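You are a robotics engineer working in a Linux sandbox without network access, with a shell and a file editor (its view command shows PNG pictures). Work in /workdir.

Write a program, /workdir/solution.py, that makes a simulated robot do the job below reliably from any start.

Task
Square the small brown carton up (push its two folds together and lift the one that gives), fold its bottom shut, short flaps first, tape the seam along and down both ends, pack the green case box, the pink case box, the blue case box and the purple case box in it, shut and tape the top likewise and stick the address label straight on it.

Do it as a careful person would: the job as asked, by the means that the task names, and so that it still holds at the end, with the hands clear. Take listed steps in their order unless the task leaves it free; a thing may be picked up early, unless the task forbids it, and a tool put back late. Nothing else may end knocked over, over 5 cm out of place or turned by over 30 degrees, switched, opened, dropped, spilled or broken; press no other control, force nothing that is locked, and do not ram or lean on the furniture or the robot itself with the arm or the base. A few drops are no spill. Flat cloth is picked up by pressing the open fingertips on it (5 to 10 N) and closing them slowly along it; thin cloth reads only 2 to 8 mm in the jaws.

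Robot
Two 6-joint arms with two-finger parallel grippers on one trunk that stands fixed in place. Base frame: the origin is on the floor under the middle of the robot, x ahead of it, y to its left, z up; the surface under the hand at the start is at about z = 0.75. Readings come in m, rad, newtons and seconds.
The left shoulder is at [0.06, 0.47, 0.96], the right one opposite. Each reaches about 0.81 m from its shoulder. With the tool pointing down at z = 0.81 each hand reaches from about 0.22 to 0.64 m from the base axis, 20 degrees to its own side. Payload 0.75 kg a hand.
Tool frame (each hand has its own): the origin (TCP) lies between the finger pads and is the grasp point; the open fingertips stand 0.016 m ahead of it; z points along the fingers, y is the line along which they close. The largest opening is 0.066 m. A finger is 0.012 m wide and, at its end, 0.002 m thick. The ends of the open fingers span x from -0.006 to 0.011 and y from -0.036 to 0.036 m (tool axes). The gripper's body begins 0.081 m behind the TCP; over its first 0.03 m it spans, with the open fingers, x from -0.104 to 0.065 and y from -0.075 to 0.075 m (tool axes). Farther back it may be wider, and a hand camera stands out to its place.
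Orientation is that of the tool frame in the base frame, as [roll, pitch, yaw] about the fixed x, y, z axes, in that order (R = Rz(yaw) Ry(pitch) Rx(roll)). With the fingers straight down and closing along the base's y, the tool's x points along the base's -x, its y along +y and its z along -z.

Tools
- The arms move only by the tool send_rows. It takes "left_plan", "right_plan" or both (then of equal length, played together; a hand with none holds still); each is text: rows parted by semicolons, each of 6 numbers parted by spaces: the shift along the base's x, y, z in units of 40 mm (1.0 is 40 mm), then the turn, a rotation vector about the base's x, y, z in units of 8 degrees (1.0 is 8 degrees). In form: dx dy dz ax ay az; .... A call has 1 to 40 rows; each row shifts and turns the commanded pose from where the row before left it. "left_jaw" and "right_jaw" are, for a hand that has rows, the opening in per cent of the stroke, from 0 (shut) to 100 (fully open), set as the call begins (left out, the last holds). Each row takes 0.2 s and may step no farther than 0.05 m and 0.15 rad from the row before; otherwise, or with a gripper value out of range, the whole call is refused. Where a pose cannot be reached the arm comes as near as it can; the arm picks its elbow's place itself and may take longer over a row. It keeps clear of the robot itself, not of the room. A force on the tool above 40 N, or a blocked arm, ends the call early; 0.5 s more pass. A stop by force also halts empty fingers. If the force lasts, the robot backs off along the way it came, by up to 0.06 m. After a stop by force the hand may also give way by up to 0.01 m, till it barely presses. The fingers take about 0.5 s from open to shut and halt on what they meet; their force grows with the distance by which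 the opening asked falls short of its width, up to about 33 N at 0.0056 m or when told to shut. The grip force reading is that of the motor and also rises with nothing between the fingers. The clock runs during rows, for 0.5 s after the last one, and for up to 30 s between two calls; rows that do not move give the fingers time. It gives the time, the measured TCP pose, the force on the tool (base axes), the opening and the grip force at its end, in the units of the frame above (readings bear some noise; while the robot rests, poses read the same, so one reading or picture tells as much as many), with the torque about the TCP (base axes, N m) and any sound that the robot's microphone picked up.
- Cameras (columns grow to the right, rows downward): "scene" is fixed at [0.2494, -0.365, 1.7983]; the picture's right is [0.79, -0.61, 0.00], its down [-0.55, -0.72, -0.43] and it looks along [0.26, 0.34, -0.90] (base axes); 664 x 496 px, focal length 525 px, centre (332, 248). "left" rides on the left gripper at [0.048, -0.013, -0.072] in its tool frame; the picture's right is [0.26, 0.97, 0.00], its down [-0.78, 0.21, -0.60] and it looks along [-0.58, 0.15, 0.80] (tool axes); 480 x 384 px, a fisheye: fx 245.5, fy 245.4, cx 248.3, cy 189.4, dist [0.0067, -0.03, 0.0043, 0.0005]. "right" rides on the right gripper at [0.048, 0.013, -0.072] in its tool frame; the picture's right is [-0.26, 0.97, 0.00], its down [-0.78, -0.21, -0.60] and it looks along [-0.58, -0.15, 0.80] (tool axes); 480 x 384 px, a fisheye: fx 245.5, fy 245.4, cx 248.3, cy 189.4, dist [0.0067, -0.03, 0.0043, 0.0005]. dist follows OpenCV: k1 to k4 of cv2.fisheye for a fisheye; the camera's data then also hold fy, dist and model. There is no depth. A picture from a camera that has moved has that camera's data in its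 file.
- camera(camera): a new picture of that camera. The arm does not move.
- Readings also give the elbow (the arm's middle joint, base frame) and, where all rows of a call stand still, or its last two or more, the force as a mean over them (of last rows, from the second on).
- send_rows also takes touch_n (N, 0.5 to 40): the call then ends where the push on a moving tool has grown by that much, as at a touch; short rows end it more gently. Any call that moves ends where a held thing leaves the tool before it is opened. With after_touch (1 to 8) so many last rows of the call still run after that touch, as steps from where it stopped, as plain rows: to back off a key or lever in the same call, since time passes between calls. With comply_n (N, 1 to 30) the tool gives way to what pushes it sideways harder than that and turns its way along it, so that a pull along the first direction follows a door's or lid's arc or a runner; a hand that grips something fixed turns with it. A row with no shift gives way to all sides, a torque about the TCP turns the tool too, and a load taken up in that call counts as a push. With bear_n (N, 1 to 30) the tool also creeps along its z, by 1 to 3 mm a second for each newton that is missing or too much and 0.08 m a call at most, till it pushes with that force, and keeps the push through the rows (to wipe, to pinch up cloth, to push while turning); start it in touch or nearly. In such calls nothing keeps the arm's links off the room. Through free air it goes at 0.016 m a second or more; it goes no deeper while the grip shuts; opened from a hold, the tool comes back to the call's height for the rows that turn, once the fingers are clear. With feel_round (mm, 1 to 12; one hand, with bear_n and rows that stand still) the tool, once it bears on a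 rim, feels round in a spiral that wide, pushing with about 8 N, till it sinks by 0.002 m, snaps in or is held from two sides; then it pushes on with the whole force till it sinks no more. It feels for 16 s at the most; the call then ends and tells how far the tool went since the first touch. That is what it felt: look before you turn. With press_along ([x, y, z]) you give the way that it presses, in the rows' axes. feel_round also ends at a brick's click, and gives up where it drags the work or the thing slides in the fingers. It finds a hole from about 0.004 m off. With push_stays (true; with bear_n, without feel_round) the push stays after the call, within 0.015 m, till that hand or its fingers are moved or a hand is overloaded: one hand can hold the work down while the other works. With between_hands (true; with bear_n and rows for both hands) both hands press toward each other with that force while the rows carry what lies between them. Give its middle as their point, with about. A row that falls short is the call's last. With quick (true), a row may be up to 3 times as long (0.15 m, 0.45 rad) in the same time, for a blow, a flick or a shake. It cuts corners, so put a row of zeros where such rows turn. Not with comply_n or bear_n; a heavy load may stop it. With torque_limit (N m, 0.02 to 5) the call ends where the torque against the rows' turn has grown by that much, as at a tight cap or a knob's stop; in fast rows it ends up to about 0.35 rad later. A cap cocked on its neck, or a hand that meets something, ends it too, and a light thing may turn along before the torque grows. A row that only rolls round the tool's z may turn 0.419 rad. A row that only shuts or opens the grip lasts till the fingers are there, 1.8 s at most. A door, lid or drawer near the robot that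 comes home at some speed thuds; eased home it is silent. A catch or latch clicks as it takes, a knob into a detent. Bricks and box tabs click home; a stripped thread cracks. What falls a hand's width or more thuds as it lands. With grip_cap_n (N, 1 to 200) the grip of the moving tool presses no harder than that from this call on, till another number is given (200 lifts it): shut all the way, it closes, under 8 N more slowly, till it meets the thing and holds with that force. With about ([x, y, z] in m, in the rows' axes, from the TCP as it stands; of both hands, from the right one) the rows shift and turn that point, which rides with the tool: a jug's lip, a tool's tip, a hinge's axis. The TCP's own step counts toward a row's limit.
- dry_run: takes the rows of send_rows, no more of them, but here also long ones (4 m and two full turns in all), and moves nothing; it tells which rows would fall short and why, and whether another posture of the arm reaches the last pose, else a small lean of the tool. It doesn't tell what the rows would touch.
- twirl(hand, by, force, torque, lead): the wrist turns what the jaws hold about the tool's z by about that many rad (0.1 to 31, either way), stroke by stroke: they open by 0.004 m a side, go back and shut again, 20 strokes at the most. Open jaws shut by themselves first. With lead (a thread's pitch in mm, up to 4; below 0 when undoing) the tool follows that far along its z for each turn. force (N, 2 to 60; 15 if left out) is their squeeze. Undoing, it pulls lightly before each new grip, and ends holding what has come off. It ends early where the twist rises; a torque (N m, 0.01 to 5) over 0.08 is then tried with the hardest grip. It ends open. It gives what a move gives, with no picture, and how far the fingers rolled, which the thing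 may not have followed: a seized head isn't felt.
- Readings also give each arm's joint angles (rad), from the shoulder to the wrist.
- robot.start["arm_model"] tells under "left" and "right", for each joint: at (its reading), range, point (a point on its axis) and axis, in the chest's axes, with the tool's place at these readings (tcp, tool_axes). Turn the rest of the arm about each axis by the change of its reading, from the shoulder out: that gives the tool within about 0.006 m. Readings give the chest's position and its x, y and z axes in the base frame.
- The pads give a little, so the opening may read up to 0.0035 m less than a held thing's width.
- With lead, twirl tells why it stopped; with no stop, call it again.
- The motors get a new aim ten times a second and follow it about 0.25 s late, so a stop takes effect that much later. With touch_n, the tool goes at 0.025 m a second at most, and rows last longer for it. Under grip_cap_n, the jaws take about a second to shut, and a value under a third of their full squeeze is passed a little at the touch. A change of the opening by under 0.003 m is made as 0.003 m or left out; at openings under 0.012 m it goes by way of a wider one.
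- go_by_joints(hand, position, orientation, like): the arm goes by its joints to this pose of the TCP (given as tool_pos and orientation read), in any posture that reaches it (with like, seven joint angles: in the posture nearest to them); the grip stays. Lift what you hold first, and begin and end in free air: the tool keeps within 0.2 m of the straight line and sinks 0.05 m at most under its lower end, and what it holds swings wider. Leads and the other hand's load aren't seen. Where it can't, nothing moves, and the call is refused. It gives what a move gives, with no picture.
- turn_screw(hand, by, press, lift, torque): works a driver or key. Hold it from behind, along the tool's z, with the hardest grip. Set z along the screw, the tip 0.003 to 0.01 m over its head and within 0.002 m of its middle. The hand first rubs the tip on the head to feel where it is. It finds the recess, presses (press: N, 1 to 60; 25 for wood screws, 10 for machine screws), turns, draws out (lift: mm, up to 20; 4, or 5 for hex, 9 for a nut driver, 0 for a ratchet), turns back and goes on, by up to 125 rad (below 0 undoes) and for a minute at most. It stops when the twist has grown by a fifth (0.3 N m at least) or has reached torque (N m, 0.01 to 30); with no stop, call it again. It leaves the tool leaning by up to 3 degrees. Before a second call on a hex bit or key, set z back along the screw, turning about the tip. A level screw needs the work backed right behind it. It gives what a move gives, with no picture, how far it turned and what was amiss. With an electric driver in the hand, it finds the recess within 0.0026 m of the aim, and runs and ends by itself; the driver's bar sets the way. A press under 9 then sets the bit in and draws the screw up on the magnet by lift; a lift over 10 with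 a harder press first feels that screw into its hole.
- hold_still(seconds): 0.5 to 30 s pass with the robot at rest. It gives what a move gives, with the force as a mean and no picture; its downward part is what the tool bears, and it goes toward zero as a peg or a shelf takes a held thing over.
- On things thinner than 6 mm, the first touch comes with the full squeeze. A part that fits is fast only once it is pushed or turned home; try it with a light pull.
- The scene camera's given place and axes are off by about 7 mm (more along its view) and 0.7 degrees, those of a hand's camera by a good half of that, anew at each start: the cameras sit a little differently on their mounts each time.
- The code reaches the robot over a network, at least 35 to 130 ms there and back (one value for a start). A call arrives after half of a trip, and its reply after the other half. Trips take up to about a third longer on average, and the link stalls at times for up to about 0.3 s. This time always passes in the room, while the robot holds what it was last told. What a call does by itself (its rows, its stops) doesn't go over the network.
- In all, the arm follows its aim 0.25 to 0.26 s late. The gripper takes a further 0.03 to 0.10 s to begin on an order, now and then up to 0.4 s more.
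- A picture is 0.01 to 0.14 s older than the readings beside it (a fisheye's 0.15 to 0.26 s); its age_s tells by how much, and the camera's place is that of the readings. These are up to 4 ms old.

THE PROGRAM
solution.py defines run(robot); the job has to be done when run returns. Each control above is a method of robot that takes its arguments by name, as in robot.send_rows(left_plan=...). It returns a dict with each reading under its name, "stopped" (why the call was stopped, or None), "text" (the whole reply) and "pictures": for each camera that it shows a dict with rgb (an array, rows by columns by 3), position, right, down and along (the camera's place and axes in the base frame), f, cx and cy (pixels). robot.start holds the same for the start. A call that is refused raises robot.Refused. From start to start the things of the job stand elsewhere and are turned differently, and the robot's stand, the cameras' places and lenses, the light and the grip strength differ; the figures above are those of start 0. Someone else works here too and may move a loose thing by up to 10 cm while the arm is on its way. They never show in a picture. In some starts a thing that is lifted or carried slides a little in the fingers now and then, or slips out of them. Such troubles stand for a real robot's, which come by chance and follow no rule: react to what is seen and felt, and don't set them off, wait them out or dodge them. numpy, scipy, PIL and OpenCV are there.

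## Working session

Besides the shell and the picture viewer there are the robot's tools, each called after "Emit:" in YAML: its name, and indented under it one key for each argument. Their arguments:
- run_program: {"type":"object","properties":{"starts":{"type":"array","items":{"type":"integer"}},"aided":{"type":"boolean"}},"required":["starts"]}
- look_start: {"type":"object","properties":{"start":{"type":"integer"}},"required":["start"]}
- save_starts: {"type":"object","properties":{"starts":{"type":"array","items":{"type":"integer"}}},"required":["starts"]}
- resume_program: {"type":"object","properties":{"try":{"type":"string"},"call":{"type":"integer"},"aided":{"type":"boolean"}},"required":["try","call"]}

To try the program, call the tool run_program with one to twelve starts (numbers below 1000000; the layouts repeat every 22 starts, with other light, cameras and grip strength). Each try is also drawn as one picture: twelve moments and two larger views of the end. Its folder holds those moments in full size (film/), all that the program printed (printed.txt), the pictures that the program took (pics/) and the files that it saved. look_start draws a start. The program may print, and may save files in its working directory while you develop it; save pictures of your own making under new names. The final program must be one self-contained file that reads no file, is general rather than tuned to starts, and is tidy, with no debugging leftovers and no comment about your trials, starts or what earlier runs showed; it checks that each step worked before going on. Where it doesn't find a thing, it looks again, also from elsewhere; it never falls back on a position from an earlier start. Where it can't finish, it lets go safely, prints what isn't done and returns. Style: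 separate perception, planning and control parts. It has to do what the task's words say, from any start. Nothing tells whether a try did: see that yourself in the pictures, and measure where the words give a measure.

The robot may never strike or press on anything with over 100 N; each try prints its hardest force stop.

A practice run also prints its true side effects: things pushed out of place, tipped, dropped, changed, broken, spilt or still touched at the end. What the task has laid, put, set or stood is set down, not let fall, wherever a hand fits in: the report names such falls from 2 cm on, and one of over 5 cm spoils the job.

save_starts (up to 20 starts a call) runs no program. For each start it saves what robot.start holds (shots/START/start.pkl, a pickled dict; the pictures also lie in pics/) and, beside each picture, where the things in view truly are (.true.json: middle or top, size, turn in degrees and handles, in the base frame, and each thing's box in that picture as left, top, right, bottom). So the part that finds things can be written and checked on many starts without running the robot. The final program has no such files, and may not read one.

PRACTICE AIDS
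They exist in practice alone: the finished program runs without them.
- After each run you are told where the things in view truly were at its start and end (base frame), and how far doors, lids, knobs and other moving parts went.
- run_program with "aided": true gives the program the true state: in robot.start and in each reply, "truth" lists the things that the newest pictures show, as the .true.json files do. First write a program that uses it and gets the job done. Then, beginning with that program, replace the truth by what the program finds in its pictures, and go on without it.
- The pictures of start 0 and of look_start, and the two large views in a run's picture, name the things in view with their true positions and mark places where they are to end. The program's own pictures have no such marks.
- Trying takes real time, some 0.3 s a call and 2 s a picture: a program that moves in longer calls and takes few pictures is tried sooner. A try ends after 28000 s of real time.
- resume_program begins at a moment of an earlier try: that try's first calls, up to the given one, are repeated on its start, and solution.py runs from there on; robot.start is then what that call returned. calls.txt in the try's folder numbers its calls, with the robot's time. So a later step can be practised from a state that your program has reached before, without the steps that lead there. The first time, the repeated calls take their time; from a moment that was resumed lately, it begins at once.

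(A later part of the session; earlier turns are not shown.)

View /workdir/view/a.png

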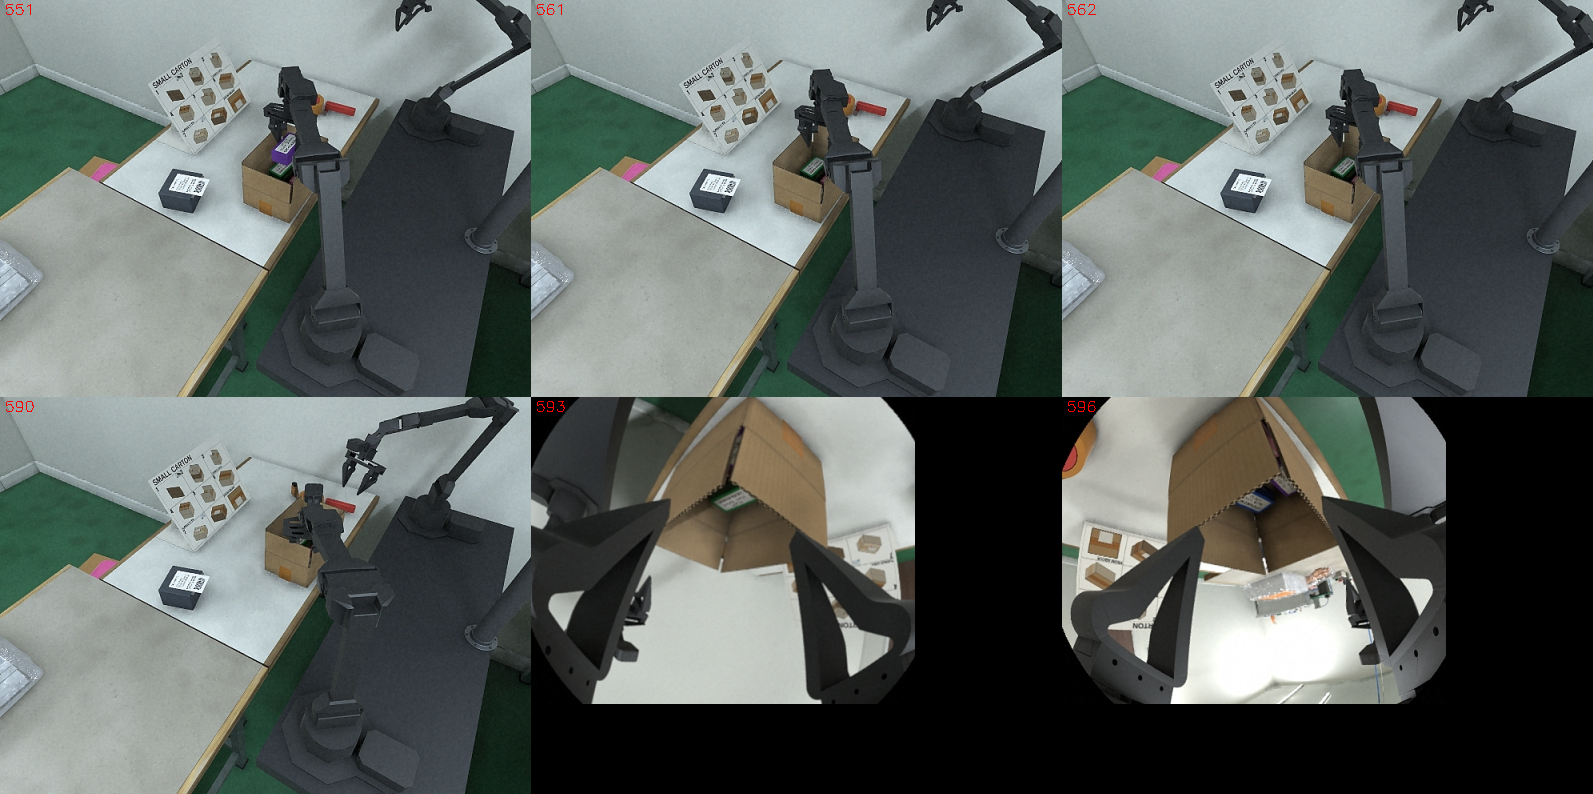

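Emit:
run_program:
  starts: [122,123,124,125,126,127,128,129,130,131,132,133]

```text
start 122: the program ran to its end; ended at 1607 s after 840 calls; force stops 0; side effects: none; picture: runs/151_start122/film.png
truly, at the start (base frame, m): small brown carton middle [0.468, -0.053, 0.752], turned -100.0 degrees; green case box middle [0.321, 0.163, 0.769], turned 154.0 degrees; small brown carton inside top [0.424, -0.045, 0.838], turned -100.0 degrees; pink case box middle [0.347, 0.341, 0.769], turned 16.0 degrees; blue case box middle [0.507, 0.17, 0.769], turned -122.0 degrees; purple case box middle [0.644, -0.156, 0.769], turned 162.0 degrees; address label middle [0.654, 0.166, 0.825], turned -104.0 degrees; small brown carton back bottom flap middle [0.345, -0.204, 0.762], turned to 0.0 degrees (shut 90.0, open 0.0); small brown carton front bottom flap middle [0.375, -0.037, 0.752], turned to 0.0 degrees (shut 90.0, open 0.0); small brown carton left bottom flap middle [0.385, -0.003, 0.759], turned to 0.0 degrees (shut 90.0, open 0.0); small brown carton back wall middle [0.438, -0.22, 0.762], turned to 178.0 degrees (shut 90.0, open 0.0); small brown carton left wall middle [0.474, -0.019, 0.759], turned to 2.0 degrees (shut 90.0, open 0.0); label feeder middle [0.679, 0.159, 0.787], turned -104.0 degrees; small brown carton back top flap middle [0.53, -0.237, 0.762], turned to 0.0 degrees (shut 90.0, open 0.0); small brown carton front top flap middle [0.56, -0.07, 0.752], turned to 0.0 degrees (shut 90.0, open 0.0); small brown carton left top flap middle [0.562, -0.035, 0.759], turned to 0.0 degrees (shut 90.0, open 0.0)
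truly, at the end (base frame, m): small brown carton middle [0.489, -0.082, 0.802], turned -36.0 degrees; address label middle [0.412, -0.193, 0.855], turned -127.0 degrees; red tape gun middle [0.448, -0.444, 0.779], turned 9.0 degrees
truly, parts that move: small brown carton back bottom flap turns from 90 (shut) to 0 (open) degrees: 0 at the start, -3.8 to 90.3 on the way, 90 at the end; small brown carton front bottom flap turns from 90 (shut) to 0 (open) degrees: 0 at the start, 0 to 90.3 on the way, 90 at the end; small brown carton left bottom flap turns from 90 (shut) to 0 (open) degrees: 0 at the start, 0 to 137.1 on the way, 89.7 at the end; small brown carton back wall turns from 90 (shut) to 0 (open) degrees: 178 at the start, 45 to 178 on the way, 92.1 at the end; small brown carton left wall turns from 90 (shut) to 0 (open) degrees: 2 at the start, 2 to 135 on the way, 87.9 at the end; small brown carton back top flap turns from 90 (shut) to 0 (open) degrees: 0 at the start, 0 to 90.3 on the way, 90.2 at the end; small brown carton front top flap turns from 90 (shut) to 0 (open) degrees: 0 at the start, -0.2 to 90.3 on the way, 90.2 at the end; small brown carton left top flap turns from 90 (shut) to 0 (open) degrees: 0 at the start, 0 to 127.7 on the way, 89.9 at the end
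END #840 t1606 skew -1.1

start 123: the program ran to its end; ended at 1643 s after 879 calls; force stops 1, the hardest at 40 N; side effects: none; picture: runs/151_start123/film.png
truly, at the start (base frame, m): small brown carton middle [0.418, -0.082, 0.752], turned -75.0 degrees; green case box middle [0.511, 0.144, 0.769], turned -108.0 degrees; small brown carton inside top [0.374, -0.094, 0.838], turned -75.0 degrees; pink case box middle [0.373, 0.13, 0.769], turned -22.0 degrees; blue case box middle [0.533, 0.284, 0.769], turned -180.0 degrees; purple case box middle [0.701, -0.221, 0.769], turned -95.0 degrees; address label middle [0.65, 0.098, 0.825], turned -105.0 degrees; small brown carton back bottom flap middle [0.371, -0.27, 0.762], turned to 0.0 degrees (shut 90.0, open 0.0); small brown carton back wall middle [0.462, -0.246, 0.762], turned to 178.0 degrees (shut 90.0, open 0.0); small brown carton front bottom flap middle [0.327, -0.106, 0.752], turned to 0.0 degrees (shut 90.0, open 0.0); small brown carton left bottom flap middle [0.322, -0.071, 0.759], turned to 0.0 degrees (shut 90.0, open 0.0); small brown carton left wall middle [0.408, -0.048, 0.759], turned to 2.0 degrees (shut 90.0, open 0.0); small brown carton back top flap middle [0.552, -0.221, 0.762], turned to 0.0 degrees (shut 90.0, open 0.0); small brown carton front top flap middle [0.508, -0.057, 0.752], turned to 0.0 degrees (shut 90.0, open 0.0); small brown carton left top flap middle [0.495, -0.025, 0.759], turned to 0.0 degrees (shut 90.0, open 0.0); red tape gun middle [0.499, -0.503, 0.779], turned 5.0 degrees
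truly, at the end (base frame, m): small brown carton middle [0.483, -0.092, 0.802], turned -36.0 degrees; address label middle [0.41, -0.197, 0.855], turned -127.0 degrees
truly, parts that move: small brown carton back bottom flap turns from 90 (shut) to 0 (open) degrees: 0 at the start, -5.2 to 90.3 on the way, 90 at the end; small brown carton back wall turns from 90 (shut) to 0 (open) degrees: 178 at the start, 45 to 178 on the way, 92.2 at the end; small brown carton front bottom flap turns from 90 (shut) to 0 (open) degrees: 0 at the start, 0 to 90.3 on the way, 90 at the end; small brown carton left bottom flap turns from 90 (shut) to 0 (open) degrees: 0 at the start, 0 to 135.7 on the way, 89.7 at the end; small brown carton left wall turns from 90 (shut) to 0 (open) degrees: 2 at the start, 2 to 135 on the way, 87.8 at the end; small brown carton back top flap turns from 90 (shut) to 0 (open) degrees: 0 at the start, 0 to 90.3 on the way, 90.3 at the end; small brown carton front top flap turns from 90 (shut) to 0 (open) degrees: 0 at the start, -0.4 to 90.3 on the way, 90.2 at the end; small brown carton left top flap turns from 90 (shut) to 0 (open) degrees: 0 at the start, 0 to 127.1 on the way, 90 at the end
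Trouble at "gun": stopped in row 9 (right hand): the held thing left the tool; the commanded pose is now the measured one
Trouble at "top long": stopped in row 16 (left hand): the force on the tool passed its limit at 40 N (the readings are from after the stop); the commanded pose is now the measured one
END #879 t1642 skew -0.3

start 124: the program ran to its end; ended at 1501 s after 818 calls; force stops 0; side effects: none; picture: runs/151_start124/film.png
truly, at the start (base frame, m): small brown carton middle [0.397, -0.079, 0.752], turned -85.0 degrees; green case box middle [0.372, 0.122, 0.769], turned -8.0 degrees; small brown carton inside top [0.353, -0.083, 0.838], turned -85.0 degrees; pink case box middle [0.373, 0.234, 0.769], turned -117.0 degrees; blue case box middle [0.524, 0.132, 0.769], turned -166.0 degrees; purple case box middle [0.609, -0.181, 0.769], turned 92.0 degrees; address label middle [0.673, 0.134, 0.825], turned -110.0 degrees; small brown carton front bottom flap middle [0.304, -0.088, 0.752], turned to 0.0 degrees (shut 90.0, open 0.0); small brown carton left bottom flap middle [0.305, -0.052, 0.759], turned to 0.0 degrees (shut 90.0, open 0.0); small brown carton back bottom flap middle [0.319, -0.257, 0.762], turned to 0.0 degrees (shut 90.0, open 0.0); small brown carton left wall middle [0.394, -0.044, 0.759], turned to 2.0 degrees (shut 90.0, open 0.0); small brown carton back wall middle [0.412, -0.249, 0.762], turned to 178.0 degrees (shut 90.0, open 0.0); small brown carton front top flap middle [0.491, -0.071, 0.752], turned to 0.0 degrees (shut 90.0, open 0.0); small brown carton left top flap middle [0.484, -0.036, 0.759], turned to 0.0 degrees (shut 90.0, open 0.0); small brown carton back top flap middle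 [0.506, -0.24, 0.762], turned to 0.0 degrees (shut 90.0, open 0.0); label feeder middle [0.697, 0.125, 0.787], turned -110.0 degrees
truly, at the end (base frame, m): small brown carton middle [0.482, -0.084, 0.802], turned -37.0 degrees; address label middle [0.41, -0.19, 0.855], turned -127.0 degrees
truly, parts that move: small brown carton front bottom flap turns from 90 (shut) to 0 (open) degrees: 0 at the start, 0 to 90.3 on the way, 90 at the end; small brown carton left bottom flap turns from 90 (shut) to 0 (open) degrees: 0 at the start, 0 to 138.1 on the way, 89.7 at the end; small brown carton back bottom flap turns from 90 (shut) to 0 (open) degrees: 0 at the start, -2.6 to 90.3 on the way, 90 at the end; small brown carton left wall turns from 90 (shut) to 0 (open) degrees: 2 at the start, 2 to 135 on the way, 87.8 at the end; small brown carton back wall turns from 90 (shut) to 0 (open) degrees: 178 at the start, 45 to 178 on the way, 92.2 at the end; small brown carton front top flap turns from 90 (shut) to 0 (open) degrees: 0 at the start, -0.4 to 90.3 on the way, 90.2 at the end; small brown carton left top flap turns from 90 (shut) to 0 (open) degrees: 0 at the start, 0 to 127.6 on the way, 90 at the end; small brown carton back top flap turns from 90 (shut) to 0 (open) degrees: 0 at the start, -0.7 to 90.3 on the way, 90.2 at the end
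END #818 t1501 skew -0.1

start 125: the program ran to its end; ended at 1529 s after 825 calls; force stops 0; side effects: none; picture: runs/151_start125/film.png
truly, at the start (base frame, m): small brown carton middle [0.411, -0.038, 0.752], turned -85.0 degrees; green case box middle [0.324, 0.158, 0.769], turned -41.0 degrees; small brown carton inside top [0.367, -0.042, 0.838], turned -85.0 degrees; pink case box middle [0.325, 0.305, 0.769], turned 165.0 degrees; blue case box middle [0.479, 0.199, 0.769], turned -59.0 degrees; purple case box middle [0.632, -0.219, 0.769], turned -74.0 degrees; address label middle [0.647, 0.123, 0.825], turned -58.0 degrees; small brown carton front bottom flap middle [0.318, -0.046, 0.752], turned to 0.0 degrees (shut 90.0, open 0.0); small brown carton back bottom flap middle [0.332, -0.215, 0.762], turned to 0.0 degrees (shut 90.0, open 0.0); small brown carton left bottom flap middle [0.318, -0.011, 0.759], turned to 0.0 degrees (shut 90.0, open 0.0); small brown carton back wall middle [0.426, -0.207, 0.762], turned to 178.0 degrees (shut 90.0, open 0.0); small brown carton left wall middle [0.408, -0.003, 0.759], turned to 2.0 degrees (shut 90.0, open 0.0); small brown carton front top flap middle [0.505, -0.03, 0.752], turned to 0.0 degrees (shut 90.0, open 0.0); small brown carton back top flap middle [0.519, -0.199, 0.762], turned to 0.0 degrees (shut 90.0, open 0.0); small brown carton left top flap middle [0.498, 0.005, 0.759], turned to 0.0 degrees (shut 90.0, open 0.0); label feeder middle [0.669, 0.137, 0.787], turned -58.0 degrees
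truly, at the end (base frame, m): small brown carton middle [0.48, -0.084, 0.802], turned -36.0 degrees; address label middle [0.406, -0.188, 0.855], turned -127.0 degrees; red tape gun middle [0.45, -0.451, 0.779], turned 8.0 degrees
truly, parts that move: small brown carton front bottom flap turns from 90 (shut) to 0 (open) degrees: 0 at the start, 0 to 90.3 on the way, 90 at the end; small brown carton back bottom flap turns from 90 (shut) to 0 (open) degrees: 0 at the start, -3.9 to 90.3 on the way, 90 at the end; small brown carton left bottom flap turns from 90 (shut) to 0 (open) degrees: 0 at the start, 0 to 137.3 on the way, 89.7 at the end; small brown carton back wall turns from 90 (shut) to 0 (open) degrees: 178 at the start, 45 to 178 on the way, 92.2 at the end; small brown carton left wall turns from 90 (shut) to 0 (open) degrees: 2 at the start, 2 to 135 on the way, 87.8 at the end; small brown carton front top flap turns from 90 (shut) to 0 (open) degrees: 0 at the start, -0.5 to 90.3 on the way, 90.2 at the end; small brown carton back top flap turns from 90 (shut) to 0 (open) degrees: 0 at the start, 0 to 90.3 on the way, 90.2 at the end; small brown carton left top flap turns from 90 (shut) to 0 (open) degrees: 0 at the start, 0 to 123.7 on the way, 89.9 at the end
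END #825 t1528 skew 0.5

start 126: the program ran to its end; ended at 1627 s after 854 calls; force stops 0; side effects: none; picture: runs/151_start126/film.png
truly, at the start (base frame, m): small brown carton middle [0.459, -0.173, 0.752], turned -90.0 degrees; green case box middle [0.39, 0.063, 0.769], turned 2.0 degrees; small brown carton inside top [0.415, -0.173, 0.838], turned -90.0 degrees; pink case box middle [0.453, 0.234, 0.769], turned -22.0 degrees; blue case box middle [0.534, 0.054, 0.769], turned -83.0 degrees; purple case box middle [0.717, -0.238, 0.769], turned 101.0 degrees; address label middle [0.625, 0.11, 0.825], turned -90.0 degrees; small brown carton front bottom flap middle [0.365, -0.173, 0.752], turned to 0.0 degrees (shut 90.0, open 0.0); small brown carton left bottom flap middle [0.369, -0.138, 0.759], turned to 0.0 degrees (shut 90.0, open 0.0); small brown carton back bottom flap middle [0.366, -0.343, 0.762], turned to 0.0 degrees (shut 90.0, open 0.0); small brown carton left wall middle [0.459, -0.138, 0.759], turned to 2.0 degrees (shut 90.0, open 0.0); small brown carton back wall middle [0.46, -0.343, 0.762], turned to 178.0 degrees (shut 90.0, open 0.0); small brown carton left top flap middle [0.549, -0.137, 0.759], turned to 0.0 degrees (shut 90.0, open 0.0); small brown carton front top flap middle [0.553, -0.173, 0.752], turned to 0.0 degrees (shut 90.0, open 0.0); small brown carton back top flap middle [0.553, -0.342, 0.762], turned to 0.0 degrees (shut 90.0, open 0.0); label feeder middle [0.651, 0.11, 0.787], turned -90.0 degrees
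truly, at the end (base frame, m): small brown carton middle [0.478, -0.087, 0.802], turned -36.0 degrees; address label middle [0.404, -0.192, 0.855], turned -126.0 degrees
truly, parts that move: small brown carton front bottom flap turns from 90 (shut) to 0 (open) degrees: 0 at the start, 0 to 90.3 on the way, 90 at the end; small brown carton left bottom flap turns from 90 (shut) to 0 (open) degrees: 0 at the start, 0 to 136.3 on the way, 89.7 at the end; small brown carton back bottom flap turns from 90 (shut) to 0 (open) degrees: 0 at the start, -2.3 to 90.3 on the way, 90 at the end; small brown carton left wall turns from 90 (shut) to 0 (open) degrees: 2 at the start, 2 to 135 on the way, 87.8 at the end; small brown carton back wall turns from 90 (shut) to 0 (open) degrees: 178 at the start, 45 to 178 on the way, 92.2 at the end; small brown carton left top flap turns from 90 (shut) to 0 (open) degrees: 0 at the start, 0 to 126.4 on the way, 90 at the end; small brown carton front top flap turns from 90 (shut) to 0 (open) degrees: 0 at the start, -0.4 to 90.3 on the way, 90.2 at the end; small brown carton back top flap turns from 90 (shut) to 0 (open) degrees: 0 at the start, -0.2 to 90.3 on the way, 90.3 at the end
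END #854 t1626 skew -0.2

start 127: the program ran to its end; ended at 1727 s after 893 calls; force stops 1, the hardest at 40 N; side effects: none; picture: runs/151_start127/film.png
truly, at the start (base frame, m): green case box middle [0.477, 0.099, 0.769], turned 101.0 degrees; small brown carton inside top [0.38, -0.095, 0.838], turned -95.0 degrees; pink case box middle [0.351, 0.094, 0.769], turned -13.0 degrees; blue case box middle [0.623, -0.092, 0.769], turned 108.0 degrees; purple case box middle [0.674, -0.346, 0.769], turned 163.0 degrees; address label middle [0.595, 0.199, 0.825], turned -118.0 degrees; small brown carton left bottom flap middle [0.338, -0.056, 0.759], turned to 0.0 degrees (shut 90.0, open 0.0); small brown carton left wall middle [0.427, -0.064, 0.759], turned to 2.0 degrees (shut 90.0, open 0.0); small brown carton front bottom flap middle [0.331, -0.091, 0.752], turned to 0.0 degrees (shut 90.0, open 0.0); small brown carton back bottom flap middle [0.316, -0.26, 0.762], turned to 0.0 degrees (shut 90.0, open 0.0); small brown carton back wall middle [0.41, -0.269, 0.762], turned to 178.0 degrees (shut 90.0, open 0.0); small brown carton left top flap middle [0.517, -0.072, 0.759], turned to 0.0 degrees (shut 90.0, open 0.0); small brown carton front top flap middle [0.518, -0.107, 0.752], turned to 0.0 degrees (shut 90.0, open 0.0); label feeder middle [0.618, 0.187, 0.787], turned -118.0 degrees; small brown carton back top flap middle [0.503, -0.277, 0.762], turned to 0.0 degrees (shut 90.0, open 0.0)
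truly, at the end (base frame, m): small brown carton middle [0.48, -0.091, 0.802], turned -37.0 degrees; address label middle [0.404, -0.195, 0.855], turned -127.0 degrees
truly, parts that move: small brown carton left bottom flap turns from 90 (shut) to 0 (open) degrees: 0 at the start, 0 to 136.3 on the way, 89.7 at the end; small brown carton left wall turns from 90 (shut) to 0 (open) degrees: 2 at the start, 2 to 135 on the way, 87.8 at the end; small brown carton front bottom flap turns from 90 (shut) to 0 (open) degrees: 0 at the start, 0 to 90.3 on the way, 90 at the end; small brown carton back bottom flap turns from 90 (shut) to 0 (open) degrees: 0 at the start, 0 to 90.3 on the way, 90 at the end; small brown carton back wall turns from 90 (shut) to 0 (open) degrees: 178 at the start, 45 to 178 on the way, 92.2 at the end; small brown carton left top flap turns from 90 (shut) to 0 (open) degrees: 0 at the start, 0 to 126.5 on the way, 89.9 at the end; small brown carton front top flap turns from 90 (shut) to 0 (open) degrees: 0 at the start, -0.1 to 90.3 on the way, 90.2 at the end; small brown carton back top flap turns from 90 (shut) to 0 (open) degrees: 0 at the start, 0 to 90.3 on the way, 90.2 at the end
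Trouble at "top long": stopped in row 16 (left hand): the force on the tool passed its limit at 40 N (the readings are from after the stop); the commanded pose is now the measured one
END #893 t1726 skew 0.1

start 128: the program ran to its end; ended at 1636 s after 824 calls; force stops 0; side effects: none; picture: runs/151_start128/film.png
truly, at the start (base frame, m): small brown carton middle [0.413, -0.051, 0.752], turned -89.0 degrees; green case box middle [0.315, 0.153, 0.769], turned -59.0 degrees; small brown carton inside top [0.369, -0.052, 0.838], turned -89.0 degrees; pink case box middle [0.319, 0.289, 0.769], turned 113.0 degrees; blue case box middle [0.426, 0.177, 0.769], turned 79.0 degrees; purple case box middle [0.669, -0.143, 0.769], turned -80.0 degrees; address label middle [0.655, 0.132, 0.825], turned -63.0 degrees; small brown carton left bottom flap middle [0.323, -0.017, 0.759], turned to 0.0 degrees (shut 90.0, open 0.0); small brown carton front bottom flap middle [0.319, -0.052, 0.752], turned to 0.0 degrees (shut 90.0, open 0.0); small brown carton left wall middle [0.413, -0.016, 0.759], turned to 2.0 degrees (shut 90.0, open 0.0); small brown carton back bottom flap middle [0.322, -0.222, 0.762], turned to 0.0 degrees (shut 90.0, open 0.0); small brown carton back wall middle [0.416, -0.221, 0.762], turned to 178.0 degrees (shut 90.0, open 0.0); small brown carton left top flap middle [0.503, -0.015, 0.759], turned to 0.0 degrees (shut 90.0, open 0.0); small brown carton front top flap middle [0.507, -0.05, 0.752], turned to 0.0 degrees (shut 90.0, open 0.0); small brown carton back top flap middle [0.509, -0.22, 0.762], turned to 0.0 degrees (shut 90.0, open 0.0); label feeder middle [0.678, 0.144, 0.787], turned -63.0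 degrees
truly, at the end (base frame, m): small brown carton middle [0.481, -0.086, 0.802], turned -37.0 degrees; address label middle [0.407, -0.192, 0.855], turned -127.0 degrees; red tape gun middle [0.449, -0.454, 0.779], turned 10.0 degrees
truly, parts that move: small brown carton left bottom flap turns from 90 (shut) to 0 (open) degrees: 0 at the start, 0 to 136.5 on the way, 89.7 at the end; small brown carton front bottom flap turns from 90 (shut) to 0 (open) degrees: 0 at the start, 0 to 90.3 on the way, 90 at the end; small brown carton left wall turns from 90 (shut) to 0 (open) degrees: 2 at the start, 2 to 135 on the way, 87.8 at the end; small brown carton back bottom flap turns from 90 (shut) to 0 (open) degrees: 0 at the start, -2.1 to 90.3 on the way, 90 at the end; small brown carton back wall turns from 90 (shut) to 0 (open) degrees: 178 at the start, 45 to 178 on the way, 92.2 at the end; small brown carton left top flap turns from 90 (shut) to 0 (open) degrees: 0 at the start, 0 to 126.1 on the way, 90 at the end; small brown carton front top flap turns from 90 (shut) to 0 (open) degrees: 0 at the start, -0.2 to 90.3 on the way, 90.2 at the end; small brown carton back top flap turns from 90 (shut) to 0 (open) degrees: 0 at the start, 0 to 90.3 on the way, 90.2 at the end
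Trouble at "blue": stopped in row 6 (left hand): the held thing left the tool; the commanded pose is now the measured one
END #824 t1635 skew 0.1

start 129: the program ran to its end; ended at 1926 s after 1034 calls; force stops 2, the hardest at 40 N; side effects: none; picture: runs/151_start129/film.png
truly, at the start (base frame, m): small brown carton middle [0.43, -0.235, 0.752], turned -90.0 degrees; green case box middle [0.637, -0.144, 0.769], turned -103.0 degrees; small brown carton inside top [0.385, -0.235, 0.838], turned -90.0 degrees; pink case box middle [0.326, 0.017, 0.769], turned -121.0 degrees; blue case box middle [0.474, 0.044, 0.769], turned -118.0 degrees; purple case box middle [0.651, -0.359, 0.769], turned -3.0 degrees; address label middle [0.575, 0.01, 0.825], turned -90.0 degrees; small brown carton left bottom flap middle [0.34, -0.2, 0.759], turned to 0.0 degrees (shut 90.0, open 0.0); small brown carton front bottom flap middle [0.336, -0.235, 0.752], turned to 0.0 degrees (shut 90.0, open 0.0); small brown carton left wall middle [0.43, -0.2, 0.759], turned to 2.0 degrees (shut 90.0, open 0.0); small brown carton back bottom flap middle [0.336, -0.405, 0.762], turned to 0.0 degrees (shut 90.0, open 0.0); small brown carton left top flap middle [0.52, -0.2, 0.759], turned to 0.0 degrees (shut 90.0, open 0.0); small brown carton front top flap middle [0.524, -0.235, 0.752], turned to 0.0 degrees (shut 90.0, open 0.0); small brown carton back wall middle [0.43, -0.405, 0.762], turned to 178.0 degrees (shut 90.0, open 0.0); small brown carton back top flap middle [0.524, -0.405, 0.762], turned to 0.0 degrees (shut 90.0, open 0.0); label feeder middle [0.601, 0.01, 0.787], turned -90.0 degrees
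truly, at the end (base frame, m): small brown carton middle [0.479, -0.086, 0.802], turned -36.0 degrees; address label middle [0.404, -0.193, 0.855], turned -127.0 degrees
truly, parts that move: small brown carton left bottom flap turns from 90 (shut) to 0 (open) degrees: 0 at the start, 0 to 135.4 on the way, 89.7 at the end; small brown carton front bottom flap turns from 90 (shut) to 0 (open) degrees: 0 at the start, 0 to 90.3 on the way, 90 at the end; small brown carton left wall turns from 90 (shut) to 0 (open) degrees: 2 at the start, 2 to 135 on the way, 87.8 at the end; small brown carton back bottom flap turns from 90 (shut) to 0 (open) degrees: 0 at the start, -5.5 to 90.3 on the way, 90 at the end; small brown carton left top flap turns from 90 (shut) to 0 (open) degrees: 0 at the start, -1.2 to 124.1 on the way, 90 at the end; small brown carton front top flap turns from 90 (shut) to 0 (open) degrees: 0 at the start, -0.5 to 90.3 on the way, 90.2 at the end; small brown carton back wall turns from 90 (shut) to 0 (open) degrees: 178 at the start, 45 to 178 on the way, 92.2 at the end; small brown carton back top flap turns from 90 (shut) to 0 (open) degrees: 0 at the start, -18.7 to 90.3 on the way, 90.3 at the end
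Trouble at "flat": stopped in row 15 (right hand): the force on the tool passed its limit at 40 N (the readings are from after the stop); the commanded pose is now the measured one
Trouble at "square": stopped in row 22 (right hand): the force on the tool passed its limit at 40 N (the readings are from after the stop); the commanded pose is now the measured one
Trouble at "gun": stopped in row 12 (right hand): the held thing left the tool; the commanded pose is now the measured one
Trouble at "gun": the tape gun has slid in the fingers
Trouble at "pink": stopped in row 8 (left hand): the held thing left the tool; the commanded pose is now the measured one
END #1034 t1925 skew -0.7

start 130: the program ran to its end; ended at 1675 s after 895 calls; force stops 0; side effects: none; picture: runs/151_start130/film.png
truly, at the start (base frame, m): green case box middle [0.603, -0.073, 0.769], turned -84.0 degrees; small brown carton inside top [0.382, -0.193, 0.838], turned -83.0 degrees; pink case box middle [0.295, 0.065, 0.769], turned 91.0 degrees; blue case box middle [0.377, 0.007, 0.769], turned 85.0 degrees; purple case box middle [0.615, -0.221, 0.769], turned -99.0 degrees; address label middle [0.566, 0.077, 0.825], turned -62.0 degrees; small brown carton back wall middle [0.446, -0.356, 0.762], turned to 178.0 degrees (shut 90.0, open 0.0); small brown carton back bottom flap middle [0.353, -0.367, 0.762], turned to 0.0 degrees (shut 90.0, open 0.0); small brown carton back top flap middle [0.54, -0.345, 0.762], turned to 0.0 degrees (shut 90.0, open 0.0); small brown carton front bottom flap middle [0.333, -0.198, 0.752], turned to 0.0 degrees (shut 90.0, open 0.0); small brown carton left wall middle [0.423, -0.152, 0.759], turned to 2.0 degrees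 (shut 90.0, open 0.0); small brown carton left bottom flap middle [0.333, -0.163, 0.759], turned to 0.0 degrees (shut 90.0, open 0.0); small brown carton front top flap middle [0.52, -0.176, 0.752], turned to 0.0 degrees (shut 90.0, open 0.0); small brown carton left top flap middle [0.512, -0.142, 0.759], turned to 0.0 degrees (shut 90.0, open 0.0); red tape gun middle [0.399, -0.603, 0.779], turned 5.0 degrees; leaflet middle [0.773, -0.313, 0.883], turned -87.0 degrees
truly, at the end (base frame, m): small brown carton middle [0.48, -0.082, 0.802], turned -35.0 degrees; address label middle [0.373, -0.163, 0.855], turned -124.0 degrees; red tape gun middle [0.39, -0.597, 0.779], turned 6.0 degrees
truly, parts that move: small brown carton back wall turns from 90 (shut) to 0 (open) degrees: 178 at the start, 45 to 178 on the way, 92.2 at the end; small brown carton back bottom flap turns from 90 (shut) to 0 (open) degrees: 0 at the start, -5.3 to 90.3 on the way, 90 at the end; small brown carton back top flap turns from 90 (shut) to 0 (open) degrees: 0 at the start, -2.1 to 90.3 on the way, 90.3 at the end; small brown carton front bottom flap turns from 90 (shut) to 0 (open) degrees: 0 at the start, 0 to 90.3 on the way, 90 at the end; small brown carton left wall turns from 90 (shut) to 0 (open) degrees: 2 at the start, 2 to 135 on the way, 87.8 at the end; small brown carton left bottom flap turns from 90 (shut) to 0 (open) degrees: 0 at the start, 0 to 135.8 on the way, 89.7 at the end; small brown carton front top flap turns from 90 (shut) to 0 (open) degrees: 0 at the start, -0.5 to 90.3 on the way, 90.2 at the end; small brown carton left top flap turns from 90 (shut) to 0 (open) degrees: 0 at the start, 0 to 127.9 on the way, 90 at the end
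END #895 t1675 skew 1.1

start 131: the program ran to its end; ended at 1666 s after 882 calls; force stops 0; side effects: none; picture: runs/151_start131/film.png
truly, at the start (base frame, m): small brown carton middle [0.439, -0.046, 0.752], turned -92.0 degrees; green case box middle [0.419, 0.154, 0.769], turned -12.0 degrees; small brown carton inside top [0.394, -0.045, 0.838], turned -92.0 degrees; pink case box middle [0.45, 0.256, 0.769], turned 90.0 degrees; blue case box middle [0.645, 0.072, 0.769], turned 144.0 degrees; purple case box middle [0.649, -0.114, 0.769], turned -88.0 degrees; address label middle [0.624, 0.215, 0.825], turned -100.0 degrees; small brown carton back wall middle [0.434, -0.216, 0.762], turned to 178.0 degrees (shut 90.0, open 0.0); small brown carton back bottom flap middle [0.34, -0.214, 0.762], turned to 0.0 degrees (shut 90.0, open 0.0); small brown carton front bottom flap middle [0.345, -0.044, 0.752], turned to 0.0 degrees (shut 90.0, open 0.0); small brown carton left wall middle [0.44, -0.011, 0.759], turned to 2.0 degrees (shut 90.0, open 0.0); small brown carton left bottom flap middle [0.35, -0.009, 0.759], turned to 0.0 degrees (shut 90.0, open 0.0); small brown carton back top flap middle [0.528, -0.219, 0.762], turned to 0.0 degrees (shut 90.0, open 0.0); small brown carton front top flap middle [0.532, -0.049, 0.752], turned to 0.0 degrees (shut 90.0, open 0.0); small brown carton left top flap middle [0.53, -0.014, 0.759], turned to 0.0 degrees (shut 90.0, open 0.0); red tape gun middle [0.449, -0.453, 0.779], turned 5.0 degrees
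truly, at the end (base frame, m): small brown carton middle [0.485, -0.088, 0.802], turned -37.0 degrees; address label middle [0.411, -0.193, 0.855], turned -127.0 degrees; red tape gun middle [0.447, -0.45, 0.779], turned 8.0 degrees
truly, parts that move: small brown carton back wall turns from 90 (shut) to 0 (open) degrees: 178 at the start, 45 to 178 on the way, 92.2 at the end; small brown carton back bottom flap turns from 90 (shut) to 0 (open) degrees: 0 at the start, -4 to 90.3 on the way, 90 at the end; small brown carton front bottom flap turns from 90 (shut) to 0 (open) degrees: 0 at the start, 0 to 90.3 on the way, 90 at the end; small brown carton left wall turns from 90 (shut) to 0 (open) degrees: 2 at the start, 2 to 135 on the way, 87.8 at the end; small brown carton left bottom flap turns from 90 (shut) to 0 (open) degrees: 0 at the start, 0 to 137.2 on the way, 89.7 at the end; small brown carton back top flap turns from 90 (shut) to 0 (open) degrees: 0 at the start, 0 to 90.3 on the way, 90.2 at the end; small brown carton front top flap turns from 90 (shut) to 0 (open) degrees: 0 at the start, -0.7 to 90.3 on the way, 90.2 at the end; small brown carton left top flap turns from 90 (shut) to 0 (open) degrees: 0 at the start, 0 to 124.8 on the way, 90 at the end
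END #882 t1666 skew -0.5

start 132: the program ran to its end; ended at 1593 s after 840 calls; force stops 0; side effects: none; picture: runs/151_start132/film.png
truly, at the start (base frame, m): small brown carton middle [0.498, -0.056, 0.752], turned -92.0 degrees; green case box middle [0.535, 0.256, 0.769], turned -120.0 degrees; small brown carton inside top [0.453, -0.054, 0.838], turned -92.0 degrees; pink case box middle [0.374, 0.186, 0.769], turned 5.0 degrees; blue case box middle [0.501, 0.141, 0.769], turned 14.0 degrees; purple case box middle [0.69, -0.155, 0.769], turned 26.0 degrees; address label middle [0.655, 0.1, 0.825], turned -76.0 degrees; small brown carton front bottom flap middle [0.404, -0.052, 0.752], turned to 0.0 degrees (shut 90.0, open 0.0); small brown carton left bottom flap middle [0.41, -0.017, 0.759], turned to 0.0 degrees (shut 90.0, open 0.0); small brown carton back bottom flap middle [0.397, -0.222, 0.762], turned to 0.0 degrees (shut 90.0, open 0.0); small brown carton left wall middle [0.5, -0.021, 0.759], turned to 2.0 degrees (shut 90.0, open 0.0); small brown carton back wall middle [0.491, -0.225, 0.762], turned to 178.0 degrees (shut 90.0, open 0.0); small brown carton left top flap middle [0.589, -0.024, 0.759], turned to 0.0 degrees (shut 90.0, open 0.0); small brown carton front top flap middle [0.592, -0.06, 0.752], turned to 0.0 degrees (shut 90.0, open 0.0); small brown carton back top flap middle [0.585, -0.229, 0.762], turned to 0.0 degrees (shut 90.0, open 0.0)
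truly, at the end (base frame, m): small brown carton middle [0.485, -0.081, 0.802], turned -36.0 degrees; address label middle [0.409, -0.183, 0.855], turned -126.0 degrees
truly, parts that move: small brown carton front bottom flap turns from 90 (shut) to 0 (open) degrees: 0 at the start, 0 to 90.3 on the way, 90 at the end; small brown carton left bottom flap turns from 90 (shut) to 0 (open) degrees: 0 at the start, 0 to 136.1 on the way, 89.7 at the end; small brown carton back bottom flap turns from 90 (shut) to 0 (open) degrees: 0 at the start, -5 to 90.3 on the way, 90 at the end; small brown carton left wall turns from 90 (shut) to 0 (open) degrees: 2 at the start, 2 to 135 on the way, 87.8 at the end; small brown carton back wall turns from 90 (shut) to 0 (open) degrees: 178 at the start, 45 to 178 on the way, 92.2 at the end; small brown carton left top flap turns from 90 (shut) to 0 (open) degrees: 0 at the start, 0 to 127.9 on the way, 90 at the end; small brown carton front top flap turns from 90 (shut) to 0 (open) degrees: 0 at the start, -0.7 to 90.3 on the way, 90.2 at the end; small brown carton back top flap turns from 90 (shut) to 0 (open) degrees: 0 at the start, -1.1 to 90.3 on the way, 90.2 at the end
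END #840 t1592 skew 0.3

start 133: the program ran to its end; ended at 1586 s after 846 calls; force stops 1, the hardest at 40 N; side effects: none; picture: runs/151_start133/film.png
truly, at the start (base frame, m): green case box middle [0.346, 0.102, 0.769], turned -41.0 degrees; small brown carton inside top [0.435, -0.085, 0.838], turned -90.0 degrees; pink case box middle [0.376, 0.24, 0.769], turned 170.0 degrees; blue case box middle [0.487, 0.139, 0.769], turned 90.0 degrees; purple case box middle [0.692, -0.273, 0.769], turned -83.0 degrees; address label middle [0.625, 0.16, 0.825], turned -90.0 degrees; small brown carton front bottom flap middle [0.386, -0.085, 0.752], turned to 0.0 degrees (shut 90.0, open 0.0); small brown carton left bottom flap middle [0.39, -0.05, 0.759], turned to 0.0 degrees (shut 90.0, open 0.0); small brown carton back bottom flap middle [0.386, -0.255, 0.762], turned to 0.0 degrees (shut 90.0, open 0.0); small brown carton left wall middle [0.48, -0.05, 0.759], turned to 2.0 degrees (shut 90.0, open 0.0); small brown carton back wall middle [0.48, -0.255, 0.762], turned to 178.0 degrees (shut 90.0, open 0.0); small brown carton left top flap middle [0.57, -0.05, 0.759], turned to 0.0 degrees (shut 90.0, open 0.0); small brown carton front top flap middle [0.574, -0.085, 0.752], turned to 0.0 degrees (shut 90.0, open 0.0); small brown carton back top flap middle [0.574, -0.255, 0.762], turned to 0.0 degrees (shut 90.0, open 0.0)
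truly, at the end (base frame, m): small brown carton middle [0.478, -0.083, 0.802], turned -35.0 degrees; address label middle [0.403, -0.193, 0.855], turned -126.0 degrees
truly, parts that move: small brown carton front bottom flap turns from 90 (shut) to 0 (open) degrees: 0 at the start, 0 to 90.3 on the way, 90 at the end; small brown carton left bottom flap turns from 90 (shut) to 0 (open) degrees: 0 at the start, 0 to 136.5 on the way, 89.7 at the end; small brown carton back bottom flap turns from 90 (shut) to 0 (open) degrees: 0 at the start, -4.9 to 90.3 on the way, 90 at the end; small brown carton left wall turns from 90 (shut) to 0 (open) degrees: 2 at the start, 2 to 135 on the way, 87.8 at the end; small brown carton back wall turns from 90 (shut) to 0 (open) degrees: 178 at the start, 45 to 178 on the way, 92.2 at the end; small brown carton left top flap turns from 90 (shut) to 0 (open) degrees: 0 at the start, 0 to 127.5 on the way, 90 at the end; small brown carton front top flap turns from 90 (shut) to 0 (open) degrees: 0 at the start, -1.9 to 90.3 on the way, 90.2 at the end; small brown carton back top flap turns from 90 (shut) to 0 (open) degrees: 0 at the start, -2.1 to 90.3 on the way, 90.2 at the end
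Trouble at "bottom fork": stopped in row 5 (left hand): the force on the tool passed its limit at 40 N (the readings are from after the stop); the commanded pose is now the measured one
END #846 t1586 skew -0.4
```

```bash
cd /workdir && python3 tools/fin.py 151 >/dev/null; for s in 123 127 128 129 133; do echo "--- $s"; grep -n -B1 -A4 "STOP\|heard" runs/151_start$s/log.txt | grep -v "^--" | cut -c1-170 | head -50; done
```

```text
--- 123
28-== slide_to_bottom_tape #290 t552
29:  #299 STOP stopped in row 9 (right hand): the held thing left the tool; the commanded pose is now the
30-   at #299 _send:1319 < move:1347 < take_gun:2451
31-   #299  |L tip 350 -4 1076 e(-1 -2 0) F(-5 8 -4) g65.7 |R tip 501 -527 831 e(0 0 0) F(0 0 -1) g0.0
32-    est [ 431 -162  886] yaw 57.5 roll 0 sh -2.3 up [89 52 87 53]
33-Trouble at "gun": stopped in row 9 (right hand): the held thing left the tool; the commanded pose is now the measured one
38-== gun2 #332 t638
39:  #353 heard rip
40:  #354 heard rip
41:  #356 heard rip
42:  #360 heard rip
43:  #361 heard rip
44:  #362 heard rip
45:  #371 heard rip
46:  #372 heard rip, rip
47:  #373 heard rip
48:  #374 heard rip
49:  #385 heard rip
50:  #388 heard rip
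51:  #392 heard snap
52-    est [ 432 -162  886] yaw 57.5 roll 0 sh -2.7 up [90 90 90 91]
53-== bottom_tape #397 t735
54-    est [ 432 -162  886] yaw 57.5 roll 0 sh -2.7 up [90 90 90 90]
55-== gun_back #413 t767
80-== top_fork #646 t1222
81:  #653 STOP stopped in row 16 (left hand): the force on the tool passed its limit at 40 N (the reading
82-   at #653 _send:1319 < move:1347 < both:2348 < long_flaps:2363
83-   #653  |L tip 382 -108 862 e(0 0 0) F(2 -6 4) g0.0 |R tip 502 -118 915 e(0 0 0) F(4 2 1) g0.0
84-    est [ 410 -108  804] yaw -3.8 roll 0 sh 2.0 up [86 36 88 -1]
85-Trouble at "top long": stopped in row 16 (left hand): the force on the tool passed its limit at 40 N (the readings are from after the stop); the commanded pose is now 
94-== gun3 #738 t1413
95:  #752 heard rip
96:  #754 heard rip
97:  #756 heard rip
98:  #760 heard rip
99:  #761 heard rip
100:  #762 heard rip
101:  #773 heard rip
102:  #774 heard rip
103:  #775 heard rip, rip
104:  #776 heard rip
105:  #788 heard rip
106:  #790 heard rip
107:  #791 heard snap, rip
108:  #794 heard snap
109-    est [ 434 -160  804] yaw 54.3 roll 0 sh 2.0 up [90 90 90 89]
110-== top_tape #799 t1502
111-    est [ 433 -160  804] yaw 54.3 roll 0 sh 2.0 up [90 89 90 89]
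112-== gun_back2 #815 t1540
--- 127
36-== gun #344 t678
37:  #359 heard rip
38:  #360 heard rip
39:  #363 heard rip
40:  #367 heard rip
41:  #368 heard rip
42:  #377 heard rip
43:  #378 heard rip, rip
44:  #379 heard rip
45:  #380 heard rip
46:  #393 heard rip
47:  #395 heard rip
48:  #399 heard snap
49-    est [ 432 -159  886] yaw 54.5 roll 0 sh -2.3 up [90 90 90 90]
50-== bottom_tape #404 t774
51-    est [ 432 -159  886] yaw 54.5 roll 0 sh -2.3 up [90 90 90 89]
52-== gun_back #420 t809
77-== top_fork #653 t1283
78:  #661 STOP stopped in row 16 (left hand): the force on the tool passed its limit at 40 N (the reading
79-   at #661 _send:1319 < move:1347 < both:2348 < long_flaps:2363
80-   #661  |L tip 382 -109 862 e(0 0 0) F(2 -2 2) g0.0 |R tip 502 -121 915 e(0 0 0) F(-8 -1 -1) g0.0
81-    est [ 410 -108  804] yaw -4.9 roll 0 sh 2.0 up [86 36 88  0]
82-Trouble at "top long": stopped in row 16 (left hand): the force on the tool passed its limit at 40 N (the readings are from after the stop); the commanded pose is now 
93-== gun2 #749 t1487
94:  #768 heard rip
95:  #769 heard rip
96:  #771 heard rip
97:  #775 heard rip
98:  #776 heard rip
99:  #777 heard rip
100:  #788 heard rip
101:  #789 heard rip, rip
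102:  #790 heard rip
103:  #791 heard rip
104:  #805 heard rip
105:  #808 heard rip
106:  #811 heard snap
107-    est [ 431 -159  804] yaw 53.3 roll 0 sh 1.8 up [90 89 90 90]
108-== top_tape #816 t1586
109-    est [ 431 -159  804] yaw 53.3 roll 0 sh 1.8 up [90 89 90 90]
110-== gun_back2 #832 t1621
--- 128
29-== gun #275 t576
30:  #292 heard rip
31:  #293 heard rip
32:  #299 heard rip
33:  #300 heard rip
34:  #301 heard rip
35:  #310 heard rip
36:  #311 heard rip
37:  #312 heard rip, rip
38:  #313 heard rip
39:  #326 heard rip
40:  #328 heard rip
41:  #332 heard snap
42-    est [ 433 -157  886] yaw 54.9 roll 0 sh -2.3 up [90 90 90 91]
43-== bottom_tape #337 t674
44-    est [ 433 -157  886] yaw 54.9 roll 0 sh -2.3 up [90 90 90 90]
45-== gun_back #353 t711
60-== pink #467 t943
61:  #476 STOP stopped in row 6 (left hand): the held thing left the tool; the commanded pose is now the 
62-   at #476 _send:1319 < move:1347 < pick:1800 < pack:1922
63-   #476  |L tip 541 442 833 e(0 0 0) F(-4 0 0) g25.9
64-    est [402  51 804] yaw 1.1 roll 0 sh 2.2 up [ 2 -2  0  1]
65-Trouble at "blue": stopped in row 6 (left hand): the held thing left the tool; the commanded pose is now the measured one
88-== gun2 #689 t1403
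89:  #706 heard rip
90:  #707 heard rip
91:  #709 heard rip
92:  #713 heard rip
93:  #714 heard rip
94:  #715 heard rip
95:  #723 heard rip
96:  #724 heard rip
97:  #725 heard rip, rip
98:  #726 heard rip
99:  #737 heard rip
100:  #740 heard rip
101:  #741 heard snap, rip
102:  #744 heard snap
103-    est [ 433 -158  804] yaw 53.2 roll 0 sh 2.3 up [90 90 90 90]
104-== top_tape #749 t1497
105-    est [ 433 -158  804] yaw 53.2 roll 0 sh 2.3 up [90 90 90 90]
106-== gun_back2 #765 t1531
--- 129
8-== clear_blue3 #97 t156
9:  #104 STOP stopped in row 15 (right hand): the force on the tool passed its limit at 40 N (the readin
10-   at #104 _send:1319 < move:1347 < drag:1730 < place_flat:2038
11-   #104  |R tip 407 -258 766 e(0 0 0) F(0 3 3) g50.2
12-    est [ 430 -320  756] yaw 0.2 roll -90 sh -88.0 up [0 0 0 0]
13-Trouble at "flat": stopped in row 15 (right hand): the force on the tool passed its limit at 40 N (the readings are from after the stop); the commanded pose is now the
33-== clear_purple2 #241 t413
34:  #257 STOP stopped in row 22 (right hand): the force on the tool passed its limit at 40 N (the readin
35-   at #257 _send:1319 < move:1347 < square:2103
36-   #257  |L tip 441 90 814 e(0 2 -1) F(-2 1 0) g0.0 |R tip 417 -186 874 e(0 0 0) F(-1 1 6) g0.0
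37-    est [ 406 -237  757] yaw -6.1 roll -90 sh -87.7 up [0 0 0 0]
38-Trouble at "square": stopped in row 22 (right hand): the force on the tool passed its limit at 40 N (the readings are from after the stop); the commanded pose is now t
54-== slide_to_bottom_tape #399 t751
55:  #408 STOP stopped in row 12 (right hand): the held thing left the tool; the commanded pose is now th
56-   at #408 _send:1319 < move:1347 < take_gun:2451
57-   #408  |L tip 352 -3 1076 e(1 -3 -1) F(0 0 0) g65.9 |R tip 452 -694 855 e(0 0 0) F(0 0 0) g0.0
58-    est [ 432 -160  886] yaw 56.6 roll 0 sh -1.9 up [88 52 88 53]
59-Trouble at "gun": stopped in row 12 (right hand): the held thing left the tool; the commanded pose is now the measured one
73-== gun3 #476 t901
74:  #490 heard rip
75:  #493 heard rip
76:  #494 heard rip
77:  #498 heard rip
78:  #499 heard rip
79:  #500 heard rip
80:  #511 heard rip
81:  #512 heard rip
82:  #513 heard rip
83:  #514 heard rip
84:  #528 heard rip
85:  #529 heard rip
86:  #531 heard rip
87:  #534 heard snap
88-    est [ 433 -161  886] yaw 56.4 roll 0 sh -2.2 up [90 89 90 91]
89-== bottom_tape #539 t999
90-    est [ 432 -162  886] yaw 56.4 roll 0 sh -2.2 up [90 89 90 90]
91-== gun_back2 #555 t1035
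104-== green #649 t1216
105:  #658 STOP stopped in row 8 (left hand): the held thing left the tool; the commanded pose is now the 
106-   at #658 _send:1319 < move:1347 < pick:1800 < pack:1922
107-   #658  |L tip 538 446 832 e(0 0 0) F(-1 0 0) g37.8
108-    est [400  51 804] yaw 0.8 roll 0 sh 1.9 up [ 0 -2  0  0]
109-Trouble at "pink": stopped in row 8 (left hand): the held thing left the tool; the commanded pose is now the measured one
132-== gun4 #887 t1689
133:  #905 heard rip
134:  #907 heard rip
135:  #909 heard rip
136:  #913 heard rip
137:  #914 heard rip
138:  #915 heard rip
--- 133
22-== bottom_short #210 t389
23:  #224 STOP stopped in row 5 (left hand): the force on the tool passed its limit at 40 N (the readings
24-   at #224 _send:1319 < move:1347 < bend_near_flap:2325
25-   #224  |L tip 352 -8 976 e(0 0 0) F(-6 8 0) g66.0 |R tip 401 -181 932 e(-15 19 3) F(-1 1 1) g0.0
26-    est [ 396 -106  886] yaw -3.7 roll 0 sh -0.2 up [83  1 83  1]
27-Trouble at "bottom fork": stopped in row 5 (left hand): the force on the tool passed its limit at 40 N (the readings are from after the stop); the commanded pose is no
40-== gun #338 t645
41:  #353 heard rip
42:  #355 heard rip
43:  #360 heard rip
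44:  #361 heard rip
45:  #362 heard rip
46:  #373 heard rip
47:  #374 heard rip, rip
48:  #375 heard rip
49:  #376 heard rip
50:  #388 heard rip
51:  #390 heard rip
52:  #394 heard snap
53-    est [ 432 -158  886] yaw 54.4 roll 0 sh -2.2 up [90 90 90 90]
54-== bottom_tape #399 t740
55-    est [ 432 -159  886] yaw 54.5 roll 0 sh -2.2 up [90 89 90 90]
56-== gun_back #415 t774
87-== gun2 #710 t1360
88:  #723 heard rip
89:  #725 heard rip
90:  #726 heard rip
91:  #731 heard rip
92:  #732 heard rip
93:  #733 heard rip
94:  #744 heard rip
95:  #745 heard rip, rip
96:  #746 heard rip
97:  #747 heard rip
98:  #758 heard rip
99:  #760 heard rip
100:  #762 heard rip
101:  #765 heard snap
102-    est [ 430 -159  804] yaw 54.4 roll 0 sh 2.2 up [90 89 90 90]
103-== top_tape #770 t1449
104-    est [ 430 -159  804] yaw 54.4 roll 0 sh 2.2 up [90 89 90 90]
105-== gun_back2 #786 t1485
```

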